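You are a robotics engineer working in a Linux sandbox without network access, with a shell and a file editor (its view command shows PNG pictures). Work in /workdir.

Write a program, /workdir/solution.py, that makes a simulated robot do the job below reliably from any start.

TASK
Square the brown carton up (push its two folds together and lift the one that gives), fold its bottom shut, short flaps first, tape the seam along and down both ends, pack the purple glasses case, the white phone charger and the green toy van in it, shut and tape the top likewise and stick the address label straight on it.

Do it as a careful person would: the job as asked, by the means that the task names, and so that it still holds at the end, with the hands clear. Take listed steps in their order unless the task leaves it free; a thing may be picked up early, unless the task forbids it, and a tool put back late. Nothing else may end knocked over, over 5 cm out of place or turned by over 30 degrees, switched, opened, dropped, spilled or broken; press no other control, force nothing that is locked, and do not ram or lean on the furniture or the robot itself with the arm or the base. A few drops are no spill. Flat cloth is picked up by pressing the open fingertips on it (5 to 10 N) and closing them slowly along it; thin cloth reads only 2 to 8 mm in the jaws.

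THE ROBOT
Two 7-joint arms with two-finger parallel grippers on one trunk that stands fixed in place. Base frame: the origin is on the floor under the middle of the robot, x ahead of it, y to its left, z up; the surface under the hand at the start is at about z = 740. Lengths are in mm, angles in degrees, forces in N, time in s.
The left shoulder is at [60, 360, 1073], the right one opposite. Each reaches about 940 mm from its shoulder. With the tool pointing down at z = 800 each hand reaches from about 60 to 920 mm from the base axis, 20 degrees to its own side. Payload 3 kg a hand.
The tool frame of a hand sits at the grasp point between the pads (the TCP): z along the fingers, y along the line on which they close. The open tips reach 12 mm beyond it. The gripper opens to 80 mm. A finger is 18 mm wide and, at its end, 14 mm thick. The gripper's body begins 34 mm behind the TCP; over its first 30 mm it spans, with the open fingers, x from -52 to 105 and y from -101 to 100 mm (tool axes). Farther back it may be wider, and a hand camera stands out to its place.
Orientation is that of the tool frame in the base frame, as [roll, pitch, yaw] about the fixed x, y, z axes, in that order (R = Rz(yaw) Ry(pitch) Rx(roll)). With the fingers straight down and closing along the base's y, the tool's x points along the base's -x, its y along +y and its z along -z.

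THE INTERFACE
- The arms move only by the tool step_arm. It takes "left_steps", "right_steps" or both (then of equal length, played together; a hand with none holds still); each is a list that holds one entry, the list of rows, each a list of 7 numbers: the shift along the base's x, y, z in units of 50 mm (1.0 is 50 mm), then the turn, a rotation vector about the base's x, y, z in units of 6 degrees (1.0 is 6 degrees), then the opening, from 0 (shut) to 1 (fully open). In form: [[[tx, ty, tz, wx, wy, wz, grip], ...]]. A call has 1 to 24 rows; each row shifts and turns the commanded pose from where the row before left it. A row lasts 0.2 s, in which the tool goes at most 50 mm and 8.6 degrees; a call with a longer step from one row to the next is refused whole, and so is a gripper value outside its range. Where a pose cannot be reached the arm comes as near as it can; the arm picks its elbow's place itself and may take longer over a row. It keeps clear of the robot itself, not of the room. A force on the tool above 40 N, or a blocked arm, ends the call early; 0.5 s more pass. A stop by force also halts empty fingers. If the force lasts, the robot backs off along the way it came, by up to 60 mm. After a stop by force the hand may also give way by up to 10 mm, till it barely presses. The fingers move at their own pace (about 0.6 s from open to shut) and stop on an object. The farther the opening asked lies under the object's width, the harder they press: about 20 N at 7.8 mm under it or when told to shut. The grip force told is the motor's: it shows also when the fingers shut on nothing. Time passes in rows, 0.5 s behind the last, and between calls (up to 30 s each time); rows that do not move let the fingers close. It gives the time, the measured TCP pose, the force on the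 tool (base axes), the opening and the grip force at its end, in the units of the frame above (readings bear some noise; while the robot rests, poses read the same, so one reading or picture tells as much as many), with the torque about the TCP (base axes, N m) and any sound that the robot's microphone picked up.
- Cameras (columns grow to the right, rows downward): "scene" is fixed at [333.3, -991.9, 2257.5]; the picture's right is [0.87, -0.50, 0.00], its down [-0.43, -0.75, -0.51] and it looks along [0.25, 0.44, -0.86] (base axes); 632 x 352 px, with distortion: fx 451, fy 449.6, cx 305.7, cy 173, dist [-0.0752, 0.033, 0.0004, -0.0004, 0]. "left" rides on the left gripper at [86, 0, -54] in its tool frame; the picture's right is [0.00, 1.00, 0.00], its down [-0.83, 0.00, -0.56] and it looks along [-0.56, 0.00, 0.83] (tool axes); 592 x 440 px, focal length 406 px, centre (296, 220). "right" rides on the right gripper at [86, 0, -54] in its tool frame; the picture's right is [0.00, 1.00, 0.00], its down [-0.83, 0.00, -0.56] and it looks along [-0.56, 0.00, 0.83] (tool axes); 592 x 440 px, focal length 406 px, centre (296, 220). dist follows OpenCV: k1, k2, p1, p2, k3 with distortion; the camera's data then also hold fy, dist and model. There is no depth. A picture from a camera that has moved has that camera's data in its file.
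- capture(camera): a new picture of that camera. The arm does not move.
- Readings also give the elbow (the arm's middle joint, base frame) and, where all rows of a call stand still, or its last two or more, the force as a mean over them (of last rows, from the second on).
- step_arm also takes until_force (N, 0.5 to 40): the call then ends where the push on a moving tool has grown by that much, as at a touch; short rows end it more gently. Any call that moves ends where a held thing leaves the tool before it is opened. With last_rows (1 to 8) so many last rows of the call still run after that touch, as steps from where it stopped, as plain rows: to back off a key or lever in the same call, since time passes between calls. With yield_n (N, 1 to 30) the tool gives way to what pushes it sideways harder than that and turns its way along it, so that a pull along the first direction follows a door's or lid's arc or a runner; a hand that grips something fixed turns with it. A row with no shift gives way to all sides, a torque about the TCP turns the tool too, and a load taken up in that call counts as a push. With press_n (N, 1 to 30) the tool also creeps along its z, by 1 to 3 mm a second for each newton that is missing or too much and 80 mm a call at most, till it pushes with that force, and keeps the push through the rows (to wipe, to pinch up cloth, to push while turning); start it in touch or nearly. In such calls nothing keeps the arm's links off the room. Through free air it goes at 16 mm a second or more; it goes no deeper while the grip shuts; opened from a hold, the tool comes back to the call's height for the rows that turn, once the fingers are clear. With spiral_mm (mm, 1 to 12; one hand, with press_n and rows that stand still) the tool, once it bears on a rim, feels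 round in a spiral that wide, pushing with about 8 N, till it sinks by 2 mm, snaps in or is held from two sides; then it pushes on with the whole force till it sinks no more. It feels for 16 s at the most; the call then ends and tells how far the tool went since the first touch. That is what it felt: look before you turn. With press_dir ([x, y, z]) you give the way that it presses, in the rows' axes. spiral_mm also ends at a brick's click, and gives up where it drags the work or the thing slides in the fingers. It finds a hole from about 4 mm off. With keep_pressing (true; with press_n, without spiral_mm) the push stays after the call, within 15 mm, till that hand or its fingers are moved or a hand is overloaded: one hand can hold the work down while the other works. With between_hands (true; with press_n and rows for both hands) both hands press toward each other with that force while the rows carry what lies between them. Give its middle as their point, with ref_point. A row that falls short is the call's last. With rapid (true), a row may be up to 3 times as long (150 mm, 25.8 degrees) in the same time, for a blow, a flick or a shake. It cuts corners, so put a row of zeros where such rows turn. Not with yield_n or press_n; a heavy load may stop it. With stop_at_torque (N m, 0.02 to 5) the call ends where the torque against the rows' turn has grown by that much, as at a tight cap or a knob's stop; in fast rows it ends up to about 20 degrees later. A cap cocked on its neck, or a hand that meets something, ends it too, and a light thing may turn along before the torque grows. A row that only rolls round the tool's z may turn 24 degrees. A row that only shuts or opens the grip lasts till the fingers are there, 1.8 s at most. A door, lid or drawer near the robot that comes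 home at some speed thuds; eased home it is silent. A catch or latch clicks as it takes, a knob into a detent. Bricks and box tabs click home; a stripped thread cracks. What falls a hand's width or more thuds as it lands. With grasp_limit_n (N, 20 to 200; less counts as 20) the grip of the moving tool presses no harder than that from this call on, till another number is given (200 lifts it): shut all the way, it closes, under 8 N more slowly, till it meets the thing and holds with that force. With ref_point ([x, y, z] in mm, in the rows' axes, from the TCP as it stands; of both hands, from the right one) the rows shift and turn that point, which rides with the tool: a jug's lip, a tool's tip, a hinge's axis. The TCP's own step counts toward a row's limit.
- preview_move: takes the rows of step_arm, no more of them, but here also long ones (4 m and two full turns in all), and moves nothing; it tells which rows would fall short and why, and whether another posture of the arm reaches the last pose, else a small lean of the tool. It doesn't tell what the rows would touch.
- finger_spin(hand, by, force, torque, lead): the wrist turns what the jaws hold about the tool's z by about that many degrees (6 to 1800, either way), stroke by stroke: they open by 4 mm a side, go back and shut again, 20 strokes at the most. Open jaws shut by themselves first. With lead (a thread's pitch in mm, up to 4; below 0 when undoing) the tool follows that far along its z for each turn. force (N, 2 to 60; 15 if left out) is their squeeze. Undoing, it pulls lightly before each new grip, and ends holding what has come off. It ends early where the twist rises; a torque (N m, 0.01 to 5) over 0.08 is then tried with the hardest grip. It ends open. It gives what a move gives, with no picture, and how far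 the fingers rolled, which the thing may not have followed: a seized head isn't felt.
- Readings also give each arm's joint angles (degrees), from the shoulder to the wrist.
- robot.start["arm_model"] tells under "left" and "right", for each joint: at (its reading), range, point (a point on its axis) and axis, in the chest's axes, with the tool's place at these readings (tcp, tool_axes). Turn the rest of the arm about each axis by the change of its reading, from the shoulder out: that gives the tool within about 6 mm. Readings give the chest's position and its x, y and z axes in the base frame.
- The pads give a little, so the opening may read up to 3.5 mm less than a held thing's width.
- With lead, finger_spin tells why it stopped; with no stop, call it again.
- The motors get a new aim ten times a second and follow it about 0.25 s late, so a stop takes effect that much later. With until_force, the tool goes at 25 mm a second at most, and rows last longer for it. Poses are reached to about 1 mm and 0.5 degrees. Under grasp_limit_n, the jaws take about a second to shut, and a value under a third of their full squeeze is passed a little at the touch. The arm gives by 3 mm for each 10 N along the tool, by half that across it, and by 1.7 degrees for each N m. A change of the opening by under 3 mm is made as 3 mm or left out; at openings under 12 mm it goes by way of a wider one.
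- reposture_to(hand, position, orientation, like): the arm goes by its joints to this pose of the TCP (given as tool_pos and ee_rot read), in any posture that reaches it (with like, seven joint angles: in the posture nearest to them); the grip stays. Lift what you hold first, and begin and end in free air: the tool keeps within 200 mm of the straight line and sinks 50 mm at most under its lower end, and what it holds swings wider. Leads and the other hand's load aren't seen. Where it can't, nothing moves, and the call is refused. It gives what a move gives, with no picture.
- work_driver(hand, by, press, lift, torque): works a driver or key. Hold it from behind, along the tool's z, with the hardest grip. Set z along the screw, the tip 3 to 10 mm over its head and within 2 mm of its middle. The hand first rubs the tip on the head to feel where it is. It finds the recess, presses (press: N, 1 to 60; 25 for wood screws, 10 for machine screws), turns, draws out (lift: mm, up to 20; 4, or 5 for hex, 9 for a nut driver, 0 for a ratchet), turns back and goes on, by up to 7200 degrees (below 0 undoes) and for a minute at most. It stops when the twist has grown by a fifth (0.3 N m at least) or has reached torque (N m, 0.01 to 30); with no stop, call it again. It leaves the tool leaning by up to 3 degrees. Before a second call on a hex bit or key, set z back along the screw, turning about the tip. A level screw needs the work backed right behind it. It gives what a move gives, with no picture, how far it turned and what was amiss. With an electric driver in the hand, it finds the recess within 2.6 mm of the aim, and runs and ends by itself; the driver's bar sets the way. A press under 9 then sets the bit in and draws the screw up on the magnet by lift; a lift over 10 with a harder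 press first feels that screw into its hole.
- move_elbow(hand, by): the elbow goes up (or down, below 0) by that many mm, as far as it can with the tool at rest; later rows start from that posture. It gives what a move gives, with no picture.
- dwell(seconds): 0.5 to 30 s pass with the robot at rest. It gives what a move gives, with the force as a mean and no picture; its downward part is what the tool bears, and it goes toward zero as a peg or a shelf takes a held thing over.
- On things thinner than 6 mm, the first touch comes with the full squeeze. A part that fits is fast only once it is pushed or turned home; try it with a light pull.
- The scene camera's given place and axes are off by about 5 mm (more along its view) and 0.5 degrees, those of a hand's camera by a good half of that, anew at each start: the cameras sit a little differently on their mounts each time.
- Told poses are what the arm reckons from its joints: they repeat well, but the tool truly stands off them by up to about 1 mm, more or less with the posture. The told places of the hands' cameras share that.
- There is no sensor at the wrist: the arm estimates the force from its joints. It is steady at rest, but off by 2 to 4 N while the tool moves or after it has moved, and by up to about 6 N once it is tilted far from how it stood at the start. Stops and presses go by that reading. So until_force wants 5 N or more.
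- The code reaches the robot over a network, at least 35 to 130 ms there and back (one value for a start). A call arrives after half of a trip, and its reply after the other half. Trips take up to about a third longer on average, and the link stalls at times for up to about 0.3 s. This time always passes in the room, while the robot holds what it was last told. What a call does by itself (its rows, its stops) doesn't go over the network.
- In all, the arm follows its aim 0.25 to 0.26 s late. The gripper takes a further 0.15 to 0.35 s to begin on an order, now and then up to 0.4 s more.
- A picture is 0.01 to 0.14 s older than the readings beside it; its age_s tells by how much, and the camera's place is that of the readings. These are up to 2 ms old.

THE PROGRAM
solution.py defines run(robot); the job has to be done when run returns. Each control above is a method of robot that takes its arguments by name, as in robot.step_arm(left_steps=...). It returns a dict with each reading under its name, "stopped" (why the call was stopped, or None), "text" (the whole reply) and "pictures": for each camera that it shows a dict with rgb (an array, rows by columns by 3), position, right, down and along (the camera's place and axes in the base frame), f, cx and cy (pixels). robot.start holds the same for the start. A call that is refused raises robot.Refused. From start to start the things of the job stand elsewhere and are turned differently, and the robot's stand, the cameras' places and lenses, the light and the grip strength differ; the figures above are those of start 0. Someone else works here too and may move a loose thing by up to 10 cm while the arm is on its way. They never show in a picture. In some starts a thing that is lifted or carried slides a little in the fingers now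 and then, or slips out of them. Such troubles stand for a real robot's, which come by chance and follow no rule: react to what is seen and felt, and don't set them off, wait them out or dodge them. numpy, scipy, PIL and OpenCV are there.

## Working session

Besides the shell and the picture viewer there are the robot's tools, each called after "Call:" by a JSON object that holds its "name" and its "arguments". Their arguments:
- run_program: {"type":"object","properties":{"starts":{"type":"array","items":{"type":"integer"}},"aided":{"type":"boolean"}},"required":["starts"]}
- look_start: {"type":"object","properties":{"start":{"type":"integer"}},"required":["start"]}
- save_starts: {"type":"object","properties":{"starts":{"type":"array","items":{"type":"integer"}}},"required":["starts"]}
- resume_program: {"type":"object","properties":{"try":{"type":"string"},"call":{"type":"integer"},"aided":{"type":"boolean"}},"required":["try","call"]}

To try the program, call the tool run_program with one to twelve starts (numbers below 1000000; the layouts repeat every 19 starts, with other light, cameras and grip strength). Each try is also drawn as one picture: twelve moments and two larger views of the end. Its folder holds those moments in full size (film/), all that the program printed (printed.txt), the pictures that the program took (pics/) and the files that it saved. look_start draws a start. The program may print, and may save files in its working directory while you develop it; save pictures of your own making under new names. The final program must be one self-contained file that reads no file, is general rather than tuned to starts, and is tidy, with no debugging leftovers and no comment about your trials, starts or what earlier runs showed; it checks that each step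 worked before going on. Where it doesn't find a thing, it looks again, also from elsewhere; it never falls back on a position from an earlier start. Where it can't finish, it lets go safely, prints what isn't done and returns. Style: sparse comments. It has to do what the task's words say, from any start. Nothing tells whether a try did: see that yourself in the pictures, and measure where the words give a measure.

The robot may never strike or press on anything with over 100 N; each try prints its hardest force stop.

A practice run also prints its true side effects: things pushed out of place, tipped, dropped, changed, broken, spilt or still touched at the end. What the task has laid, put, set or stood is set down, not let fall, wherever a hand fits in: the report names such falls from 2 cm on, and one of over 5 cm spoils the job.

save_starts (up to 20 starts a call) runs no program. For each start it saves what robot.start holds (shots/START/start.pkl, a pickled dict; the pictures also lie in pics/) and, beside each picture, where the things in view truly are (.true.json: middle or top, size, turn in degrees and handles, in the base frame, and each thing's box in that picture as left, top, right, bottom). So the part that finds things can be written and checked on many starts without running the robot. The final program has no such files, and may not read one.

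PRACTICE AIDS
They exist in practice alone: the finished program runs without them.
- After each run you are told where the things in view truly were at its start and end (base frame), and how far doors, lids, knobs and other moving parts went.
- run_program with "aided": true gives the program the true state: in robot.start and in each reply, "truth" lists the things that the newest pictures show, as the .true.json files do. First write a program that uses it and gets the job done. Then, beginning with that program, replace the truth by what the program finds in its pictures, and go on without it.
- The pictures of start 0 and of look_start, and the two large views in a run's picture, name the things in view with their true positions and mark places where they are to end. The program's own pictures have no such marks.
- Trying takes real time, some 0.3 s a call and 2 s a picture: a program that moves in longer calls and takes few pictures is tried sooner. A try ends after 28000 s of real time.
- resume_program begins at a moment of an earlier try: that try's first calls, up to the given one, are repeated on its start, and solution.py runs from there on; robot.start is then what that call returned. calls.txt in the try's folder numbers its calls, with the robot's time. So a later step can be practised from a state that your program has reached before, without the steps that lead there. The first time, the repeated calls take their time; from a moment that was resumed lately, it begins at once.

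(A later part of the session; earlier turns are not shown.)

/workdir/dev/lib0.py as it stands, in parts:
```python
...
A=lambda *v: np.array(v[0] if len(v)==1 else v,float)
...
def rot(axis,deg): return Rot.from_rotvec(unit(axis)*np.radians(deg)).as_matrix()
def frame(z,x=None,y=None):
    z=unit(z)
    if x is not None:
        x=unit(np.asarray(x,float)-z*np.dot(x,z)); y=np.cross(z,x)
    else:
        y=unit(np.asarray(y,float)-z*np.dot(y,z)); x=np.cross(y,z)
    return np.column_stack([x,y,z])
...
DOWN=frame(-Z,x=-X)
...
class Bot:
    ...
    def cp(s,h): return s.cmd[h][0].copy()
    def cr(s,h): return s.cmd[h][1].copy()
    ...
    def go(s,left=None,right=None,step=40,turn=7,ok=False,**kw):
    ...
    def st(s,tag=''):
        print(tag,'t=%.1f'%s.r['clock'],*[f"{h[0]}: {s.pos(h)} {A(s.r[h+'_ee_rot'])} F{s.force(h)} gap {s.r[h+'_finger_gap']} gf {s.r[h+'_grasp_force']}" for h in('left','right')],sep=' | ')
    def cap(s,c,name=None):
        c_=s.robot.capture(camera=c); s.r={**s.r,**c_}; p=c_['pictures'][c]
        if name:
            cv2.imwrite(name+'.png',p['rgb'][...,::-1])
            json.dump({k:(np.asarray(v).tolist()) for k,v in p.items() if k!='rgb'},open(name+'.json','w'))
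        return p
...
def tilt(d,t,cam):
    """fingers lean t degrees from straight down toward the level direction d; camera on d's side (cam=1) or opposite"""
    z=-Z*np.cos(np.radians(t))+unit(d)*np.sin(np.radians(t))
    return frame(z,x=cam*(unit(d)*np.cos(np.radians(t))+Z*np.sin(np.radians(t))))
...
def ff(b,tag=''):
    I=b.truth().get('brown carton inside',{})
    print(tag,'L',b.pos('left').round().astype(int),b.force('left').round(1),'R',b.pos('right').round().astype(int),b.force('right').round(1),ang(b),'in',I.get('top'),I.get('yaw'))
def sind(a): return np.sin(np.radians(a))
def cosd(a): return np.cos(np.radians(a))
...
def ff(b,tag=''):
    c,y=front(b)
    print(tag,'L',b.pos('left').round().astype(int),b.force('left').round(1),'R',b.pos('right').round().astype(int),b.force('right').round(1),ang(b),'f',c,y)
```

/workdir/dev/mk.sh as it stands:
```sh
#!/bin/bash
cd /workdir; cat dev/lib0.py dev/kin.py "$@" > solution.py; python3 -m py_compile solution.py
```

```bash
cd /workdir; for r in 019 020 021; do echo "== $r"; sed -n '/^def run/,$p' runs/${r}_start9/solution.py | cut -c1-200; cut -c1-170 runs/${r}_start9/log.txt | head -24; done
```

```text
== 019
def run(robot):
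    b=Bot(robot)
    b.go(right=[(b.cp('right')+A(-25,60,0),),(b.cp('right')+A(-25,60,-7),)],step=10); b.go(right=[(None,None,40,4),(b.cp('right')+60*Z,None,40)],step=10); ff(b,'set')
    C0=A(690,-110,0)
    def seq(S,**k):
        W=[shorts(*s) for s in S]; b.go(left=[w[0] for w in W],right=[w[1] for w in W],**k)
    for top in (90,120,150):
        C,yaw,th=geo(b)
        seq([(C,yaw,th,1040,30),(C,yaw,th,992,30)],step=20)
        b.go(left=[(None,None,0,5)],right=[(None,None,0,5)]); ff(b,'pinch')
        seq([(C,yaw,th,996,0),(C0,-90,60,996,0)],step=15,turn=4); ff(b,60)
        seq([(C0,-90,90,996,0)],step=15,turn=4); ff(b,90)
        if top>90: seq([(C0,-90,top,996,0)],step=15,turn=4); ff(b,top)
        b.cap('scene','a%d'%top)
        seq([(C0,-90,top*.5,996,0),(C0,-90,top*.5,992,0)],step=15,turn=4); ff(b,'back')
        b.go(left=[(None,None,80,4),(b.cp('left')+70*Z,)],right=[(None,None,80,4),(b.cp('right')+70*Z,)],step=15); ff(b,'free')
    b.cap('scene','a200')
set L [ 559  197 1049] [-0.6  0.8  0.8] R [ 725 -136 1054] [-0.1  0.2  0.9] bbf=-2 W=27.6 f [646. -66. 876.] -90.0
pinch L [687 -20 992] [-0.8  1.   0.3] R [ 687 -261  992] [ 1.6 -0.7  0.3] bbf=-2 W=26.9 f [645. -66. 876.] -89.0
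60 L [689  12 995] [-2.2  1.6 -0.2] R [ 690 -230  996] [ 1.6 -2.7  0. ] bbf=-2 W=59.4 f [615. -67. 880.] -89.0
90 L [689  12 996] [-0.3  2.4 -2. ] R [ 690 -230  996] [ 1.9 -2.3  0.2] bbf=-2 W=89.4 f [ 603. -109.  880.] -90.0
back L [689  11 992] [-0.5  2.9 -0.3] R [ 690 -230  992] [ 0.3 -2.7  0.9] bbf=-2 W=44.5 f [628. -50. 877.] -90.0
free L [ 690   10 1062] [-0.7 -1.6  1. ] R [ 690 -230 1063] [0.3 0.5 1.1] bbf=-2 W=44.5 f [627. -50. 876.] -89.0
pinch L [686  12 992] [-1.3  1.6  0.6] R [ 691 -230  992] [ 1.4 -2.   0.8] bbf=-2 W=44.2 f [626. -50. 876.] -89.0
60 L [689  12 996] [-1.   2.8 -0.5] R [ 690 -230  996] [ 1.6 -2.5 -0.2] bbf=-2 W=59.7 f [614. -68. 881.] -90.0
90 L [689  11 995] [-2.2  1.  -0.1] R [ 690 -230  997] [ 1.4 -3.1  1. ] bbf=-2 W=89.9 f [ 603. -110.  880.] -90.0
120 L [689  11 995] [-1.8  0.8 -0.2] R [ 690 -230  996] [-0.3 -3.8  2.1] bbf=-2 W=120.0 f [ 614. -152.  880.] -90.0
back L [689  11 992] [-2.3  2.3 -0.3] R [ 690 -230  993] [ 1.2 -1.   1.1] bbf=-2 W=59.9 f [614. -68. 877.] -90.0
free L [ 689   11 1062] [-1.  -0.5  0.2] R [ 690 -230 1063] [0.3 0.3 1.7] bbf=-2 W=59.8 f [614. -65. 876.] -90.0
pinch L [688  13 992] [0.4 0.5 1.6] R [ 689 -228  993] [ 0.4 -2.5  2.1] bbf=-2 W=59.4 f [614. -66. 876.] -89.0
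60 L [689  11 996] [ 0.2  1.7 -0.5] R [ 690 -230  996] [ 0.5 -2.2  0. ] bbf=-2 W=59.3 f [614. -68. 880.] -89.0
90 L [689  12 995] [-0.1  3.3 -0.4] R [ 690 -230  996] [ 1.6 -2.6  0.4] bbf=-2 W=89.6 f [ 604. -110.  880.] -90.0
150 L [687  10 995] [-6.9  0.5 -0.7] R [ 691 -231  998] [6.7 0.1 1.3] bbf=-2 lbf=3 rbf=2 W=135.0 f [ 629. -172.  880.] -88.0
back L [689  12 992] [-0.8  2.2 -0.3] R [ 690 -230  993] [ 1.8 -3.   0.9] bbf=-2 W=74.6 f [606. -88. 877.] -90.0
free L [ 689   11 1062] [ 0.4 -0.9  0.4] R [ 690 -230 1062] [ 0.8 -0.2  1.5] bbf=-2 W=74.6 f [606. -87. 876.] -90.0
== 020
def run(robot):
    b=Bot(robot); C0=A(690,-110,0)
    def seq(S,**k):
        W=[shorts(*s) for s in S]; b.go(left=[w[0] for w in W],right=[w[1] for w in W],**k)
    seq([(C0,-90,120,996,0),(C0,-90,90,996,0),(C0,-90,90,992,0)],step=15,turn=4); ff(b,'back')
    b.go(left=[(None,None,80,4),(b.cp('left')+50*Z,)],right=[(None,None,80,4),(b.cp('right')+50*Z,)],step=15); ff(b,'free')
    C,yaw,th=geo(b)
    b.go(left=[shorts(C,yaw,th,992,30)[0],(None,None,0,5)],step=15); ff(b,'hold')
    b.go(right=[(b.cp('right')+A(30,-45,0),DOWN,0,4)])
    H=C+A(0,-121,922.5)
    def tip(a,r):
        c=H+r*(Y*sind(a)+Z*cosd(a))+2*(-Y*cosd(a)+Z*sind(a))
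        return c+A(30,-14*np.clip((90-a)/8,-1,1),12)
    b.go(right=[(tip(-10,60),)],step=15)
    for top in (60,90,110,130,150):
        b.go(right=[(tip(a,60 if a<90 else 45),) for a in range(max(top//2-10,0),top+1,10)],step=10); ff(b,top)
        b.go(right=[(tip(a,60 if a<90 else 45),) for a in range(top,max(top//2-20,0),-10)],step=10); ff(b,'  back')
    b.cap('scene','a0')
back L [692  13 993] [0.8 1.5 1.4] R [ 690 -230  993] [ 1.1 -0.9  4.3] bbf=-2 W=91.7 f [ 605. -110.  877.] -90.0
free L [ 693   12 1043] [-1.1  0.8 -0.2] R [ 689 -231 1041] [0.1 0.8 1.5] bbf=-2 W=91.7 f [ 605. -111.  876.] -91.0
hold L [696  13 993] [-1.8 -0.3 -0.8] R [ 689 -231 1041] [0.1 0.8 1.6] bbf=-2 W=91.1 f [ 608. -113.  876.] -89.0
60 L [697  14 993] [-1.8  3.1  1.4] R [ 721 -194  967] [ 1.  -2.5  6.5] bbf=-2 rbf=57 W=90.1 f [ 611. -109.  876.] -88.0
  back L [696  13 993] [-1.2 -0.6 -0.1] R [ 721 -225  991] [ 1.2 -0.9  1.5] bbf=-2 rbf=27 W=90.2 f [ 610. -113.  877.] -88.0
90 L [697  15 993] [-2.8  6.5 -0.1] R [ 722 -183  945] [ 3.3 -9.1  9.6] bbf=-2 fbf=-2 rbf=82 W=89.5 f [ 612. -110.  876.] -87.0
  back L [697  12 992] [-1.8 -1.4 -0.4] R [ 720 -216  987] [2.4 0.  1.2] bbf=-2 rbf=42 W=90.1 f [ 611. -113.  877.] -88.0
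110 L [696  16 992] [-5.7  7.  -0.5] R [ 723 -176  928] [  6.2 -10.3   7.7] bbf=-2 fbf=-3 rbf=105 W=89.4 f [ 612. -110.  876.] -87.0
  back L [696  12 993] [-0.7 -0.5  0.6] R [ 720 -206  981] [ 1.3 -1.1  0.6] bbf=-2 rbf=55 W=90.0 f [ 611. -114.  877.] -88.0
130 L [697  14 993] [-0.2  1.6 -0.5] R [ 721 -176  912] [ 1.9 -2.1  6.9] bbf=-2 fbf=-4 ftf=2 rbf=123 W=89.9 f [ 611. -111.  876.] -88.0
  back L [697  12 992] [-0.8 -0.1 -0.5] R [ 721 -199  974] [0.9 0.  0.2] bbf=-2 rbf=64 W=88.1 f [ 615. -113.  877.] -86.0
150 L [696  13 993] [-1.5  1.3  0.4] R [ 721 -185  902] [2.6 1.9 9.5] bbf=-2 fbf=-7 ftf=2 rbf=138 W=89.0 f [ 612. -112.  877.] -87.0
  back L [696  12 992] [-0.1  0.4  1. ] R [ 720 -192  966] [1.  1.1 2.4] bbf=-2 rbf=73 W=89.5 f [ 612. -114.  877.] -87.0
== 021
def run(robot):
    b=Bot(robot)
    H=A(702,-231,922.5)
    def tip(a,r,s=1):
        c=H+r*(Y*sind(a)+Z*cosd(a))+s*2*(-Y*cosd(a)+Z*sind(a))
        return c+A(20,-s*14*np.clip((90-a)/8,-1,1),12)
    def arc(a0,a1,r,s=1): b.go(right=[(tip(a,r,s),) for a in np.linspace(a0,a1,8)],step=12)
    arc(70,130,48); ff(b,'130'); b.r=robot.dwell(seconds=20); ff(b,'dw'); arc(130,60,48); ff(b,'back'); b.r=robot.dwell(seconds=20); ff(b,'dw')
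    arc(70,150,45); ff(b,150)
    for y in (-192,-200,-208,-214):
        b.go(right=[((722,y,896),)],step=3); ff(b,y)
    b.go(right=[((722,-170,896),),((722,-170,970),)],step=8); ff(b,'back')
    b.go(right=[((722,-120,970),),((722,-120,905),),((722,-150,905),)],step=12); ff(b,'hook')
    b.cap('scene','a0')
130 L [697  13 993] [-0.7  2.8  0. ] R [ 723 -179  907] [ 2.5 -1.3  4.9] bbf=-2 fbf=-3 rbf=130 W=89.8 f [ 611. -111.  877.] -88.0
dw L [697  13 993] [-0.6  2.6 -0.6] R [ 723 -179  907] [ 2.4 -1.6  4.7] bbf=-2 fbf=-3 rbf=130 W=89.8 f [ 611. -111.  877.] -88.0
back L [697  12 992] [-1.3 -1.5  0.1] R [ 722 -204  960] [ 0.6 -0.8  1.5] bbf=-2 rbf=74 W=90.0 f [ 611. -114.  877.] -88.0
dw L [697  12 992] [-1.3 -1.5  0.2] R [ 722 -204  960] [ 0.9 -0.9  1.4] bbf=-2 rbf=74 W=90.0 f [ 611. -114.  877.] -88.0
150 L [696  12 994] [-0.1  0.3  1.7] R [ 723 -191  900] [1.8 1.6 7.9] bbf=-2 fbf=-2 rbf=147 W=90.0 f [ 610. -112.  877.] -88.0
-192 L [696  13 993] [-0.1  0.2  1. ] R [ 723 -191  899] [1.2 0.8 6.5] bbf=-2 fbf=-2 rbf=147 W=90.0 f [ 610. -112.  877.] -88.0
-200 L [696  11 992] [-0.7 -3.5 -1.5] R [ 722 -197  897] [1.4 3.4 3.3] bbf=-2 fbf=-2 rbf=151 W=90.1 f [ 610. -116.  877.] -88.0
-208 L [696  10 992] [-0.7 -5.4 -1.8] R [ 722 -205  895] [0.7 4.  2.1] bbf=-2 fbf=-2 lbf=-2 rbf=158 W=90.2 f [ 609. -119.  877.] -88.0
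-214 L [696   9 992] [-0.5 -7.8 -2.5] R [ 722 -210  896] [-0.3  7.3  2.2] bbf=-2 fbf=-2 lbf=-2 rbf=161 W=89.9 f [ 609. -120.  878.] -88.0
back L [ 700   12 1012] [-7.4  4.  27.8] R [ 721 -178  954] [  6.5  -4.9 -29.4] bbf=-2 lbf=-6 rbf=93 W=90.3 f [ 618. -118.  892.] -89.0
   stopped: stopped in row 4 (right hand): the force on the tool passed its limit at 41 N (the readings are from after the
hook L [ 700   16 1011] [ 0.4 -0.8 -1. ] R [ 724 -166  953] [ 0.6 -1.3 -0.6] bbf=-2 lbf=-8 rbf=92 W=88.4 f [ 622. -112.  885.] -87.0
```

```bash
cd /workdir; cat > dev/st.py <<'E'
HB=922.5; LX,LY=121.75,86.75
def both(b,W,**k): return b.go(left=[w[0] for w in W],right=[w[1] for w in W],**k)
def on_flap(hinge,out,g,cam,r=66,gap=None):
    d=Z*cosd(g)+out*sind(g)
    return hinge+r*d,frame(-d,x=cam),gap
def stand_up(b,F,th,C):
    u,w=-Y,X
    H=F+(170*cosd(th)+110)*u+(170*sind(th)+2)*Z-50*w
    def ori(a): return frame(w*cosd(a)-Z*sind(a),x=u)
    a=45; R=ori(a); m=-w*sind(a)-Z*cosd(a)
    p=H-72*w-14*Z-25*m
    b.go(right=[(p-50*w+80*Z,R,50),(p-45*w,)])
    b.go(right=[(p,)],step=10)
    b.go(right=[(H-72*R[:,2],R,0,5),(None,None,0,3)],step=10); ff(b,'pinch')
    end=A(700,H[1]+30,0); W=[]
    for r in (20,45,60,75,90):
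        R=ori(max(r,a)); h=H*(1-r/90)+end*r/90; h[2]=742+185*sind(r)+66*cosd(r)+(8 if r<90 else 25)
        W.append((h-70*R[:,2],R))
    b.go(right=W,step=20,turn=5); ff(b,'up')
    q=C+85*A(sind(28),-cosd(28),0)+A(1.75,10,HB+3.5)
    b.go(right=[(q+94*Z,),(q+80*Z,)],step=20,turn=5)
    b.go(right=[(q+50*Z,)],step=5,until_force=6); ff(b,'down')
    b.go(right=[(None,None,30,4),(q+130*Z,None,30)],step=15); ff(b,'free')
def ends(C,th,g,dz=0,r=66,gap=None):
    n=A(cosd(th),sind(th),0); t=A(-sind(th),cosd(th),0)
    return [on_flap(C+s*(120*Y+1.75*n)+(HB+dz)*Z,s*n,g,t,r,gap) for s in (1,-1)]
def square(b,C):
    both(b,[ends(C,27,0,r=130,gap=36),ends(C,27,0,r=69)],step=30); both(b,[[(None,None,0,6)]*2]); ff(b,'pinch')
    both(b,[ends(C,t,6,4,69) for t in (30,45,60,75,90,105,120,131)],step=12,turn=5); ff(b,'131')
    both(b,[ends(C,t,6,4,69) for t in (115,100,89)]+[ends(C,90,6,0,69)],step=12,turn=5); ff(b,'90')
ARC=[(-14,75),(0,74),(20,72),(40,70),(60,69),(75,68),(90,68),(100,40),(115,41),(130,42)]
def tip(hinge,out,a,r):
    d=Z*cosd(a)-out*sind(a); n=out*cosd(a)+Z*sind(a)
    return hinge+r*d+1.75*n+out*(14 if a<=90 else -14)+12*Z
def fold(b,h,hinge,out,R):
    p=tip(hinge,out,-22,75)
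    b.go(**{h:[(p+45*Z,R,0),(p,)]})
    b.go(**{h:[(tip(hinge,out,*x),R) for x in ARC[:6]]},step=12); ff(b,'75')
    b.go(**{h:[(tip(hinge,out,*x),R) for x in ARC[6:]]},step=8); ff(b,'short')
    b.go(**{h:[(tip(hinge,out,*x),R) for x in ARC[:3:-1]]+[(hinge-20*out+125*Z,)]},step=20); ff(b,'rest')
def let_go(b,h,back=50,gap=25):
    b.go(**{h:[(None,None,gap,3),(b.cp(h)-back*b.cr(h)[:,2],None,gap)]},step=15)
def shorts_y(b,C):
    O=C+HB*Z
    both(b,[(ends(C,90,g,0,69)[0],ends(C,90,6,0,69)[1]) for g in (15,28)],step=15)
    let_go(b,'right'); ff(b,'free')
    fold(b,'right',O+A(25,-LX,0),-Y,DOWN)
    near=O+A(-LY,-70,3.5)
    b.go(right=[on_flap(near,-X,0,-Y,130,36),on_flap(near,-X,0,-Y),(None,None,0,6)],step=30); ff(b,'near')
    both(b,[(ends(C,90,15,0,69)[0],on_flap(near,-X,15,-Y)),(ends(C,90,6,0,69)[0],on_flap(near,-X,30,-Y))],step=15)
    let_go(b,'left'); ff(b,'free')
    fold(b,'left',O+A(25,LX,0),Y,DOWN)
def swing(b,C,C2):
    b.go(left=[(C2+A(-20,260,1060),DOWN,40)])
    W=[]
    for a in (0,15,30,45,60,75,90):
        G=rot(Z,a); c=C+(C2-C)*a/90
        W.append(on_flap(c+G@A(-LY,-70,HB+3.5+(4 if a<90 else 0)),-G@X,15,-G@Y))
    b.go(right=W,step=15,turn=5); ff(b,'swung')
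    O=C2+HB*Z; l=O+A(0,LY,3.5); r=O+A(70,-LY,3.5)
    b.go(left=[on_flap(l,Y,0,-X,130,50),on_flap(l,Y,0,-X),(None,None,0,6)],right=[on_flap(r,-Y,30,X)],step=30); ff(b,'pinch')
    both(b,[(on_flap(l,Y,g,-X),on_flap(r,-Y,max(g,34) if i<3 else g,X)) for i,g in enumerate((15,35,55,40,26))],step=12,turn=5); ff(b,'splay')
    let_go(b,'right'); ff(b,'free')
def longs(b,C,H):
    O=A(C[0],C[1],H); RS=frame(-Z,x=-Y)
    b.go(right=[(O+A(0,-150,135),RS,80),(O+A(0,-62,125),),(O+A(0,-62,65),)]); b.go(right=[(O+A(0,-62,13),)],step=10); ff(b,'span'); b.cap('scene','a0')
    def push(s,a,r):
        d=Z*cosd(a)-s*Y*sind(a); n=s*Y*cosd(a)+Z*sind(a); R=tilt(-s*Y,30,-1)
        k=A(-9,0,12) if a<60 else A(9,0,12)
        return O+3.5*Z+s*LY*Y+r*d+1.75*n-R@k,R,60
    arc=[(-42,76),(-25,76),(0,70),(20,64),(40,58),(59,56),(75,38),(90,38)]
    let_go(b,'left',60); p=b.cp('left')
    b.go(left=[(p+A(0,50,-10),push(1,-42,76)[1],60),push(1,-42,76)],step=20); ff(b,'off')
    b.go(left=[push(1,*x) for x in arc],step=10); ff(b,'F'); b.cap('scene','a1')
    b.go(left=[(b.cp('left')-3*Z,)])
    b.go(right=[(O+A(0,-62,110),),(O+A(0,-160,115),push(-1,0,0)[1],60),push(-1,-42,76)],step=20); ff(b,'off')
    b.go(right=[push(-1,*x) for x in arc],step=10); ff(b,'N'); b.cap('scene','a2')
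    both(b,[(push(1,*x),push(-1,*x)) for x in [(75,38),(59,56),(40,66),(30,100)]],step=15); ff(b,'rest')
    b.go(right=[(O+A(0,-300,150),DOWN)],left=[(O+A(-80,60,130),DOWN,80)]); b.cap('scene','a3')
    b.go(left=[(O+A(-80,0,100),),(O+A(-80,0,17),)],step=10); ff(b,'hold')
    b.go(left=[(O+A(-80,0,11),)],step=3); ff(b,'hold'); b.cap('scene','a4')
E
cat > dev/e1.py <<'E'
def run(robot):
    b=Bot(robot); ff(b)
    C1=A(660,-110,0); C=A(640,-110,0)
    try: stand_up(b,A(735,-65,743.5),20.4,C1); square(b,C1); shorts_y(b,C1); swing(b,C1,C); longs(b,C,HB)
    except Halt: pass
E
dev/mk.sh dev/st.py dev/e1.py
```

```text
(no output)
```

Call:
{"name": "resume_program", "arguments": {"try": "016_start9", "call": 14, "aided": true}}

```text
start 9: the program ran to its end; ended at 87 s after 18 calls; force stops 1, the hardest at 49 N; side effects: post carton left bottom is still touched; post carton right bottom is still touched; picture: runs/026_start9/film.png
truly, at the start (base frame, mm): brown carton middle [735.0, -185.0, 742.0], turned -90.0 degrees; purple glasses case middle [675.0, 5.0, 758.0], turned 2.0 degrees; brown carton inside top [690.0, -185.0, 828.0], turned -90.0 degrees; white phone charger middle [598.0, 195.0, 754.0], turned 123.0 degrees; green toy van middle [699.0, 145.0, 759.0], turned -99.0 degrees; address label middle [875.0, 55.0, 815.0], turned -90.0 degrees; brown carton back bottom flap middle [641.0, -355.0, 752.0], turned to 0.0 degrees (shut 90.0, open 0.0); brown carton right bottom flap middle [645.0, -390.0, 745.0], turned to -0.0 degrees (shut 90.0, open 0.0); brown carton back wall middle [735.0, -355.0, 752.0], turned to 178.0 degrees (shut 90.0, open 0.0); brown carton right wall middle [735.0, -391.0, 745.0], turned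 to 2.0 degrees (shut 90.0, open 0.0); brown carton front bottom flap middle [641.0, -185.0, 742.0], turned to 0.0 degrees (shut 90.0, open 0.0); brown carton left bottom flap middle [645.0, -150.0, 749.0], turned to 0.0 degrees (shut 90.0, open 0.0); brown carton back top flap middle [829.0, -355.0, 752.0], turned to 0.0 degrees (shut 90.0, open 0.0); brown carton right top flap middle [825.0, -390.0, 745.0], turned to -0.0 degrees (shut 90.0, open 0.0); red tape gun middle [749.0, -596.0, 769.0], turned 10.0 degrees; brown carton left wall middle [735.0, -150.0, 749.0], turned to 2.0 degrees (shut 90.0, open 0.0)
truly, at the end (base frame, mm): brown carton middle [605.0, -94.0, 876.0], turned -76.0 degrees; address label middle [875.0, 55.0, 815.0], turned -90.0 degrees; brown carton left bottom flap middle [663.0, 43.0, 964.0], turned to -21.1 degrees (shut 90.0, open 0.0); brown carton right bottom flap middle [719.0, -170.0, 941.0], turned to 66.4 degrees (shut 90.0, open 0.0); brown carton right wall middle [720.0, -210.0, 876.0], turned to 77.6 degrees (shut 90.0, open 0.0); brown carton left wall middle [663.0, 27.0, 876.0], turned to 77.6 degrees (shut 90.0, open 0.0); brown carton front bottom flap middle [605.0, -94.0, 970.0], turned to -0.0 degrees (shut 90.0, open 0.0); brown carton back bottom flap middle [796.0, -84.0, 966.0], turned to -25.0 degrees (shut 90.0, open 0.0); brown carton back wall middle [778.0, -89.0, 876.0], turned to 102.4 degrees (shut 90.0, open 0.0); brown carton right top flap middle [720.0, -209.0, 787.0], turned to 1.1 degrees (shut 90.0, open 0.0); brown carton left top flap middle [663.0, 28.0, 787.0], turned to -1.3 degrees (shut 90.0, open 0.0); brown carton front top flap middle [605.0, -94.0, 783.0], turned to -0.4 degrees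 (shut 90.0, open 0.0); brown carton back top flap middle [778.0, -89.0, 783.0], turned to 1.3 degrees (shut 90.0, open 0.0); label feeder middle [901.0, 55.0, 777.0], turned -90.0 degrees
truly, parts that move: brown carton back bottom flap turns from 90 (shut) to 0 (open) degrees: 0 at the start, -25 to 0 on the way, -25 at the end; brown carton right bottom flap turns from 90 (shut) to 0 (open) degrees: -0 at the start, -14.2 to 66.4 on the way, 66.4 at the end; brown carton back wall turns from 90 (shut) to 0 (open) degrees: 178 at the start, 50.1 to 178 on the way, 102.4 at the end; brown carton right wall turns from 90 (shut) to 0 (open) degrees: 2 at the start, 2 to 129.9 on the way, 77.6 at the end; brown carton front bottom flap turns from 90 (shut) to 0 (open) degrees: 0 at the start, 0 to 0.2 on the way, -0 at the end; brown carton left bottom flap turns from 90 (shut) to 0 (open) degrees: 0 at the start, -26.4 to 0 on the way, -21.1 at the end; brown carton back top flap turns from 90 (shut) to 0 (open) degrees: 0 at the start, -0.9 to 1.8 on the way, 1.3 at the end; brown carton right top flap turns from 90 (shut) to 0 (open) degrees: -0 at the start, -0 to 1.2 on the way, 1.1 at the end
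```

```bash
cd /workdir; dev/lg | cut -c1-220
```

```text
 L [ 559  197 1049] [-1.3  1.  -0.4] R [ 580 -296  948] [0.5 0.  2.2]  W=20.4 f [ 736. -185.  742.] -90.0
pinch L [ 559  197 1049] [-0.4 -0.4  0.7] R [ 634 -335  856] [-0.4 -1.   1.7] bbf=-15 ftf=2 ltf=-2 W=2.0 f [ 732. -177.  789.] -91.0
up L [ 559  197 1049] [ 0.1 -0.9 -0.3] R [ 700 -304 1022] [ 1.  -0.4  1.3] bbf=-3 W=29.1 f [ 617. -169.  898.] -90.0
down L [ 559  197 1049] [ 0.1 -0.7  0.5] R [ 702 -175  992] [1.7 0.2 0.8]  W=26.7 f [621. -34. 876.] -90.0
free L [ 559  197 1048] [ 0.3 -0.7  0.3] R [ 701 -175 1056] [-0.1  0.4  2. ]  W=26.7 f [621. -34. 876.] -90.0
pinch L [662  10 992] [-0.2  0.8 -0.7] R [ 657 -230  991] [1.3 0.6 1.7]  W=26.9 f [619. -35. 876.] -90.0
131 L [654  16 996] [ 0.   1.  -0.5] R [ 666 -237  995] [ 2.8 -0.2  0.3] lbf=-5 rbf=-5 W=130.0 f [ 594. -166.  880.] -89.0
90 L [661  18 992] [-0.5  1.4  1.2] R [ 660 -238  991] [ 1.5 -1.8  1.8] lbf=-5 rbf=-6 W=89.4 f [ 573. -110.  877.] -90.0
free L [660  41 984] [-0.2 -5.7  0.3] R [ 659 -242 1039] [ 0.1  4.5 -0.8] lbf=-18 rbf=-14 W=79.1 f [ 595. -119.  901.] -78.0
75 L [662  49 988] [-4.7 10.9  5.8] R [ 687 -187  960] [  2.6 -16.2  15.9] bbf=-19 btf=2 lbf=-20 rbf=56 W=75.5 f [601. -93. 876.] -76.0
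   stopped: stopped in row 5 (right hand): the force on the tool passed its limit at 49 N (the readings are from after the stop); the commande
HALT L [664  52 988] [0.1 4.8 1.6] R [ 689 -184  954] [-1.4 -6.6 13.3] bbf=-25 lbf=-21 rbf=66 W=77.6 f [605. -94. 876.] -76.0
```

```bash
cd /workdir
cat > dev/st.py <<'E'
HB=922.5; LX,LY=121.75,86.75
RS=frame(-Z,x=-Y)
def both(b,W,**k): return b.go(left=[w[0] for w in W],right=[w[1] for w in W],**k)
def on_flap(hinge,out,g,r=66,gap=None,lean=0):
    d=Z*cosd(g)+out*sind(g)
    return hinge+r*d,frame(-d*cosd(lean)+X*sind(lean),x=-X),gap
def walls(C,th,z,dx=0):
    d=-85*(X*cosd(th)+Y*sind(th))
    return A(C[0]+dx,C[1],z)-d+1.75*Y,A(C[0]+dx,C[1],z)+d-1.75*Y
def stand_up(b,F,th,C1):
    u,w=-Y,X
    H=F+(170*cosd(th)+110)*u+(170*sind(th)+2)*Z-50*w
    def ori(a): return frame(w*cosd(a)-Z*sind(a),x=u)
    a=45; R=ori(a); m=-w*sind(a)-Z*cosd(a)
    p=H-72*w-14*Z-25*m
    b.go(right=[(p-50*w+80*Z,R,50),(p-45*w,)])
    b.go(right=[(p,)],step=10)
    b.go(right=[(H-72*R[:,2],R,0,5),(None,None,0,3)],step=10); ff(b,'pinch')
    end=A(700,H[1]+30,0); W=[]
    for r in (20,45,60,75,90):
        R=ori(max(r,a)); h=H*(1-r/90)+end*r/90; h[2]=742+185*sind(r)+66*cosd(r)+(8 if r<90 else 25)
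        W.append((h-70*R[:,2],R))
    b.go(right=W,step=20,turn=5); ff(b,'up')
    l,r=walls(C1,29,HB+3.5,10)
    b.go(right=[(A(r[0],r[1]-60,1020),frame(-Z,x=-Y)),(r+94*Z,DOWN)],step=20,turn=5); ff(b,'turned')
    b.go(right=[(r+50*Z,)],step=5,until_force=6); ff(b,'down')
    b.go(right=[(None,None,14,4),(r+66*Z,),(None,None,0,5)],step=5); ff(b,'regrip')
def square(b,C1,C):
    def at(C,th,g,dz=0,gr=None):
        l,r=walls(C,th,HB+3.5+dz,10); return on_flap(l,Y,g),on_flap(r,-Y,g if gr is None else gr)
    l=walls(C1,28,HB+3.5,10)[0]; R=on_flap(l,Y,8)[1]
    b.go(left=[(l+130*Z+20*Y,R,50),(l+66*Z,)],step=30); b.go(left=[(None,None,0,6)]); ff(b,'front')
    W=[at(C1,28,10,2)]+[at(C1+(C-C1)*min(1,(t-28)/62),t,18,4) for t in (40,55,70,90,105,120,136)]
    both(b,W,step=12,turn=4); ff(b,'133')
    both(b,[at(C,t,18,4) for t in (120,105,90)]+[at(C,90,18,0)],step=12,turn=4); ff(b,'90')
    both(b,[at(C,90,g,0,gr) for g,gr in ((35,30),(52,42),(70,55),(52,40),(34,24))],step=12,turn=5); ff(b,'splay')
def let_go(b,h,back=45,gap=30):
    b.go(**{h:[(None,None,gap,4),(b.cp(h)-back*b.cr(h)[:,2],None,gap)]},step=15)
def shorts(b,C,H,deep):
    O=A(C[0],C[1],H)
    def hold(x,lean):
        let_go(b,'left'); h=O+A(x,LY,3.5)
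        b.go(left=[on_flap(h,Y,34,115,40,lean),on_flap(h,Y,34,68,40,lean),(None,None,0,6)],step=25); ff(b,'hold')
    def tip(s,a,r):
        d=Z*cosd(a)-s*X*sind(a); n=s*X*cosd(a)+Z*sind(a)
        R=rot(Y,-max(0,s)*np.clip(15-a/4,0,15))@RS
        return O+s*LX*X+22*Y+r*d+1.75*n+R@RS.T@(s*X*(14 if a<=90 else -14)+12*Z),R
    def fold(s,arc):
        p,R=tip(s,-14,75)
        b.go(right=[(O+A(s*130,-80,125),R,0),(p+30*Z,),(p,)])
        b.go(right=[tip(s,*x) for x in arc[:6]],step=12); ff(b,'75')
        b.go(right=[tip(s,*x) for x in arc[6:]],step=8); ff(b,'short')
        b.go(right=[tip(s,*x) for x in arc[:3:-1]]+[(O+A(s*100,-15,60),),(O+A(s*100,-70,125),)],step=20); ff(b,'rest')
    arc=[(-14,75),(0,74),(20,72),(40,70),(60,69),(75,68),(90,68),(100,40),(115,41),(130,42)]
    hold(-95,20)
    b.go(left=[on_flap(O+A(-95,LY,3.5),Y,g,68,None,20) for g in (17,0)],step=12,turn=5); ff(b,'upright')
    let_go(b,'right'); ff(b,'free')
    fold(1,arc+[(145,42),(160,41)])
    b.go(left=[on_flap(O+A(-95,LY,3.5),Y,g,68,None,20) for g in (17,34)],step=12,turn=5)
    hold(70,0)
    b.go(right=[(O+A(-100,-100,125),)])
    fold(-1,arc)
def longs(b,C,H):
    O=A(C[0],C[1],H)
    b.go(right=[(O+A(0,-62,125),RS,80),(O+A(0,-62,65),)]); b.go(right=[(O+A(0,-62,13),)],step=10); ff(b,'span'); b.cap('scene','a0')
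    def push(s,a,r):
        d=Z*cosd(a)-s*Y*sind(a); n=s*Y*cosd(a)+Z*sind(a); R=tilt(-s*Y,30,-1)
        k=A(-9,0,12) if a<60 else A(9,0,12)
        return O+3.5*Z+s*LY*Y+r*d+1.75*n-R@k,R,60
    arc=[(-48,76),(-25,76),(0,70),(20,64),(40,58),(59,56),(75,38),(90,38)]
    let_go(b,'left',60); p=b.cp('left')
    b.go(left=[(p+A(-70,50,-10),push(1,-48,76)[1],60),push(1,-48,76)],step=20); ff(b,'off')
    b.go(left=[push(1,*x) for x in arc],step=10); ff(b,'F'); b.cap('scene','a1')
    b.go(left=[(b.cp('left')-3*Z,)])
    b.go(right=[(O+A(0,-62,110),),(O+A(0,-160,115),push(-1,0,0)[1],60),push(-1,-48,76)],step=20); ff(b,'off')
    b.go(right=[push(-1,*x) for x in arc],step=10); ff(b,'N'); b.cap('scene','a2')
    both(b,[(push(1,*x),push(-1,*x)) for x in [(75,38),(59,56),(40,66),(30,100)]],step=15); ff(b,'rest')
    b.go(right=[(O+A(0,-300,150),DOWN)],left=[(O+A(-80,60,130),DOWN,80)]); b.cap('scene','a3')
    b.go(left=[(O+A(-80,0,100),),(O+A(-80,0,17),)],step=10); ff(b,'hold')
    b.go(left=[(O+A(-80,0,11),)],step=3); ff(b,'hold'); b.cap('scene','a4')
E
cat > dev/e1.py <<'E'
def run(robot):
    b=Bot(robot); ff(b)
    C1=A(620,-160,0); C=A(640,-110,0)
    try: stand_up(b,A(735,-65,743.5),20.4,C1); square(b,C1,C); shorts(b,C,HB,True); longs(b,C,HB)
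    except Halt: pass
E
dev/mk.sh dev/st.py dev/e1.py
```

```text
(no output)
```

Call:
{"name": "resume_program", "arguments": {"try": "016_start9", "call": 14, "aided": true}}

```text
start 9: the program ran to its end; ended at 101 s after 19 calls; force stops 0; side effects: post carton left bottom is still touched; post carton front bottom is still touched; picture: runs/027_start9/film.png
truly, at the start (base frame, mm): brown carton middle [735.0, -185.0, 742.0], turned -90.0 degrees; purple glasses case middle [675.0, 5.0, 758.0], turned 2.0 degrees; brown carton inside top [690.0, -185.0, 828.0], turned -90.0 degrees; white phone charger middle [598.0, 195.0, 754.0], turned 123.0 degrees; green toy van middle [699.0, 145.0, 759.0], turned -99.0 degrees; address label middle [875.0, 55.0, 815.0], turned -90.0 degrees; brown carton back bottom flap middle [641.0, -355.0, 752.0], turned to 0.0 degrees (shut 90.0, open 0.0); brown carton right bottom flap middle [645.0, -390.0, 745.0], turned to -0.0 degrees (shut 90.0, open 0.0); brown carton back wall middle [735.0, -355.0, 752.0], turned to 178.0 degrees (shut 90.0, open 0.0); brown carton right wall middle [735.0, -391.0, 745.0], turned to 2.0 degrees (shut 90.0, open 0.0); brown carton front bottom flap middle [641.0, -185.0, 742.0], turned to 0.0 degrees (shut 90.0, open 0.0); brown carton left bottom flap middle [645.0, -150.0, 749.0], turned to 0.0 degrees (shut 90.0, open 0.0); brown carton back top flap middle [829.0, -355.0, 752.0], turned to 0.0 degrees (shut 90.0, open 0.0); brown carton right top flap middle [825.0, -390.0, 745.0], turned to -0.0 degrees (shut 90.0, open 0.0); red tape gun middle [749.0, -596.0, 769.0], turned 10.0 degrees; brown carton left wall middle [735.0, -150.0, 749.0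], turned to 2.0 degrees (shut 90.0, open 0.0)
truly, at the end (base frame, mm): brown carton middle [674.0, -41.0, 876.0], turned -175.0 degrees; brown carton inside top [682.0, -127.0, 921.0], turned -175.0 degrees; address label middle [875.0, 55.0, 815.0], turned -90.0 degrees; brown carton left bottom flap middle [742.0, -109.0, 940.0], turned to 67.0 degrees (shut 90.0, open 0.0); brown carton front bottom flap middle [672.0, -18.0, 964.0], turned to -31.9 degrees (shut 90.0, open 0.0); brown carton left wall middle [781.0, -116.0, 876.0], turned to 75.0 degrees (shut 90.0, open 0.0); brown carton right bottom flap middle [539.0, -137.0, 966.0], turned to -0.0 degrees (shut 90.0, open 0.0); brown carton back bottom flap middle [647.0, -228.0, 967.0], turned to -21.2 degrees (shut 90.0, open 0.0); brown carton right wall middle [539.0, -137.0, 876.0], turned to 75.0 degrees (shut 90.0, open 0.0); brown carton back wall middle [646.0, -212.0, 876.0], turned to 105.0 degrees (shut 90.0, open 0.0); brown carton left top flap middle [782.0, -116.0, 787.0], turned to -1.3 degrees (shut 90.0, open 0.0); brown carton front top flap middle [674.0, -41.0, 783.0], turned to -0.2 degrees (shut 90.0, open 0.0); brown carton back top flap middle [646.0, -211.0, 783.0], turned to 1.3 degrees (shut 90.0, open 0.0); brown carton right top flap middle [538.0, -137.0, 787.0], turned to -1.1 degrees (shut 90.0, open 0.0); label feeder middle [901.0, 55.0, 777.0], turned -90.0 degrees
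truly, parts that move: brown carton back bottom flap turns from 90 (shut) to 0 (open) degrees: 0 at the start, -23.8 to 0 on the way, -21.2 at the end; brown carton right bottom flap turns from 90 (shut) to 0 (open) degrees: -0 at the start, -0.5 to 0.3 on the way, -0 at the end; brown carton back wall turns from 90 (shut) to 0 (open) degrees: 178 at the start, 46.5 to 178 on the way, 105 at the end; brown carton right wall turns from 90 (shut) to 0 (open) degrees: 2 at the start, 2 to 133.5 on the way, 75 at the end; brown carton front bottom flap turns from 90 (shut) to 0 (open) degrees: 0 at the start, -35.7 to 0.2 on the way, -31.9 at the end; brown carton left bottom flap turns from 90 (shut) to 0 (open) degrees: 0 at the start, -1.4 to 67 on the way, 67 at the end; brown carton back top flap turns from 90 (shut) to 0 (open) degrees: 0 at the start, -0.9 to 5.7 on the way, 1.3 at the end; brown carton right top flap turns from 90 (shut) to 0 (open) degrees: -0 at the start, -1.1 to 1.2 on the way, -1.1 at the end
```

```bash
cd /workdir; dev/lg | cut -c1-220 | tail -n +7
```

```text
front L [ 706 -117  992] [-0.2  0.   1.6] R [ 555 -202  992] [-0.9  0.3  2.3] fbf=-6 W=25.8 f [ 698. -125.  877.] -180.0
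133 L [590 -28 992] [ 2.8 -1.7 -1.4] R [ 710 -191  991] [-1.   1.4  0.4] bbf=-16 fbf=-16 W=133.5 f [582. -48. 879.] -180.0
90 L [650  -4 990] [-1.5 -3.   1. ] R [ 651 -216  989] [0.8 3.3 2.6] bbf=-17 fbf=-17 W=89.5 f [642. -24. 877.] 180.0
splay L [650  14 982] [-2.1 -1.7  0.4] R [ 650 -224  986] [ 1.2 -0.1  1.2] bbf=-24 fbf=-34 W=89.0 f [643. -24. 876.] -180.0
hold L [545  14 983] [-1.8 -2.6  0.7] R [ 650 -224  986] [1.9 1.1 0.5] bbf=-24 fbf=-36 W=79.6 f [671. -27. 876.] 180.0
upright L [548 -21 998] [-0.9  4.4  8.7] R [ 650 -225  987] [ 1.3 -4.8  4.1] bbf=-21 btf=3 fbf=-14 W=76.1 f [674. -31. 880.] -178.0
free L [547 -23 996] [-1.9  0.4  5.4] R [ 650 -242 1027] [1.7 1.3 0.2] bbf=-21 btf=5 fbf=-14 W=75.2 f [673. -31. 878.] -176.0
   stopped: stopped in row 14 (left hand): the held thing left the tool; the commanded pose is now the measured one
HALT L [542 -23 992] [-2.2 -1.   2.1] R [719 -88 970] [ 2.3 -0.2  7. ] bbf=-21 fbf=-32 lbf=67 W=75.0 f [674. -41. 876.] -175.0
```

```bash
cd /workdir; python3 - <<'E'
s=open('dev/st.py').read()
i=s.index("    both(b,[at(C,t,18,4) for t in (120,105,90)]"); j=s.index("def let_go")
s=s[:i]+'''    both(b,[at(C,t,18,4) for t in (120,105,90,78)]+[at(C,78,18,0)],step=12,turn=4); ff(b,'78')
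    both(b,[at(C,78,g,0,gr) for g,gr in ((35,30),(52,42),(70,55),(52,40),(34,23))],step=12,turn=5); ff(b,'splay')
    let_go(b,'left'); h=walls(C,78,HB+3.5,-90)[0]
    b.go(left=[on_flap(h,Y,34,115,40,20),on_flap(h,Y,34,68,40,20),(None,None,0,6)],step=25); ff(b,'hold')
    h=walls(C,90,HB+3.5,-90)[0]
    both(b,[(on_flap(h,Y,g,68,None,20),at(C,90,23)[1]) for g in (34,17,0)],step=12,turn=5); ff(b,'upright')
'''+s[j:]
s=s.replace('''    hold(-95,20)
    b.go(left=[on_flap(O+A(-95,LY,3.5),Y,g,68,None,20) for g in (17,0)],step=12,turn=5); ff(b,'upright')
''','').replace('-95','-90')
open('dev/st.py','w').write(s)
E
dev/mk.sh dev/st.py dev/e1.py
```

```text
(no output)
```

Call:
{"name": "resume_program", "arguments": {"try": "016_start9", "call": 14, "aided": true}}

```text
start 9: the program ran to its end; ended at 103 s after 19 calls; force stops 1, the hardest at 44 N; side effects: post carton left bottom is still touched; post carton front bottom is still touched; picture: runs/028_start9/film.png
truly, at the start (base frame, mm): brown carton middle [735.0, -185.0, 742.0], turned -90.0 degrees; purple glasses case middle [675.0, 5.0, 758.0], turned 2.0 degrees; brown carton inside top [690.0, -185.0, 828.0], turned -90.0 degrees; white phone charger middle [598.0, 195.0, 754.0], turned 123.0 degrees; green toy van middle [699.0, 145.0, 759.0], turned -99.0 degrees; address label middle [875.0, 55.0, 815.0], turned -90.0 degrees; brown carton back bottom flap middle [641.0, -355.0, 752.0], turned to 0.0 degrees (shut 90.0, open 0.0); brown carton right bottom flap middle [645.0, -390.0, 745.0], turned to -0.0 degrees (shut 90.0, open 0.0); brown carton back wall middle [735.0, -355.0, 752.0], turned to 178.0 degrees (shut 90.0, open 0.0); brown carton right wall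 middle [735.0, -391.0, 745.0], turned to 2.0 degrees (shut 90.0, open 0.0); brown carton front bottom flap middle [641.0, -185.0, 742.0], turned to 0.0 degrees (shut 90.0, open 0.0); brown carton left bottom flap middle [645.0, -150.0, 749.0], turned to 0.0 degrees (shut 90.0, open 0.0); brown carton back top flap middle [829.0, -355.0, 752.0], turned to 0.0 degrees (shut 90.0, open 0.0); brown carton right top flap middle [825.0, -390.0, 745.0], turned to -0.0 degrees (shut 90.0, open 0.0); red tape gun middle [749.0, -596.0, 769.0], turned 10.0 degrees; brown carton left wall middle [735.0, -150.0, 749.0], turned to 2.0 degrees (shut 90.0, open 0.0)
truly, at the end (base frame, mm): brown carton middle [641.0, -33.0, 876.0], turned 178.0 degrees; address label middle [875.0, 55.0, 815.0], turned -90.0 degrees; brown carton left bottom flap middle [714.0, -115.0, 952.0], turned to 47.6 degrees (shut 90.0, open 0.0); brown carton front bottom flap middle [641.0, -26.0, 970.0], turned to -8.6 degrees (shut 90.0, open 0.0); brown carton right bottom flap middle [501.0, -114.0, 966.0], turned to -0.5 degrees (shut 90.0, open 0.0); brown carton left wall middle [745.0, -122.0, 876.0], turned to 79.6 degrees (shut 90.0, open 0.0); brown carton right wall middle [502.0, -114.0, 876.0], turned to 79.6 degrees (shut 90.0, open 0.0); brown carton back bottom flap middle [606.0, -220.0, 967.0], turned to -23.3 degrees (shut 90.0, open 0.0); brown carton back wall middle [606.0, -203.0, 876.0], turned to 100.4 degrees (shut 90.0, open 0.0); brown carton left top flap middle [746.0, -122.0, 787.0], turned to -1.3 degrees (shut 90.0, open 0.0); brown carton front top flap middle [641.0, -32.0, 783.0], turned to -1.0 degrees (shut 90.0, open 0.0); brown carton right top flap middle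 [502.0, -114.0, 787.0], turned to 0.8 degrees (shut 90.0, open 0.0); brown carton back top flap middle [606.0, -201.0, 783.0], turned to 3.2 degrees (shut 90.0, open 0.0); label feeder middle [901.0, 55.0, 777.0], turned -90.0 degrees
truly, parts that move: brown carton back bottom flap turns from 90 (shut) to 0 (open) degrees: 0 at the start, -23.5 to 0 on the way, -23.3 at the end; brown carton right bottom flap turns from 90 (shut) to 0 (open) degrees: -0 at the start, -0.5 to 0.1 on the way, -0.5 at the end; brown carton back wall turns from 90 (shut) to 0 (open) degrees: 178 at the start, 46.1 to 178 on the way, 100.4 at the end; brown carton right wall turns from 90 (shut) to 0 (open) degrees: 2 at the start, 2 to 133.9 on the way, 79.6 at the end; brown carton front bottom flap turns from 90 (shut) to 0 (open) degrees: 0 at the start, -34.6 to 0.2 on the way, -8.6 at the end; brown carton left bottom flap turns from 90 (shut) to 0 (open) degrees: 0 at the start, 0 to 47.6 on the way, 47.6 at the end; brown carton back top flap turns from 90 (shut) to 0 (open) degrees: 0 at the start, -1 to 3.3 on the way, 3.2 at the end; brown carton right top flap turns from 90 (shut) to 0 (open) degrees: -0 at the start, -0 to 1.3 on the way, 0.8 at the end
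```

```bash
cd /workdir; dev/lg | cut -c1-220 | tail -n +8
```

```text
133 L [591 -29 993] [ 3.4 -2.3 -1. ] R [ 711 -192  991] [-2.3  2.6  0.3] bbf=-16 fbf=-17 W=133.9 f [583. -48. 880.] -180.0
78 L [668  -6 990] [-2.  -4.1  1. ] R [ 633 -215  990] [0.8 3.4 4.4] bbf=-17 fbf=-17 W=78.0 f [660. -26. 877.] 180.0
splay L [668  12 982] [-2.3 -2.2  0.2] R [ 632 -222  987] [2.9 0.4 1.5] bbf=-24 fbf=-35 W=77.5 f [661. -26. 876.] 180.0
hold L [568  12 983] [-0.6 -2.1  3. ] R [ 632 -222  987] [2.3 0.  4.5] bbf=-23 fbf=-34 W=77.3 f [662. -27. 876.] 180.0
upright L [551 -23 995] [-1.2 -2.2  3.3] R [ 650 -224  987] [1.1 0.1 6.3] bbf=-23 W=88.8 f [645. -25. 876.] 180.0
free L [551 -24 995] [ 0.4 -1.5  2.3] R [ 649 -241 1028] [2.  2.6 0.6] bbf=-23 W=88.4 f [645. -24. 877.] -180.0
   stopped: stopped in row 14 (right hand): the force on the tool passed its limit at 44 N (the readings are from after the stop); the command
HALT L [548 -20 994] [-11.    4.5   5.1] R [719 -93 982] [11.7 -4.6  7.4] bbf=-23 btf=3 fbf=-9 lbf=48 W=79.6 f [641. -33. 876.] 178.0
```

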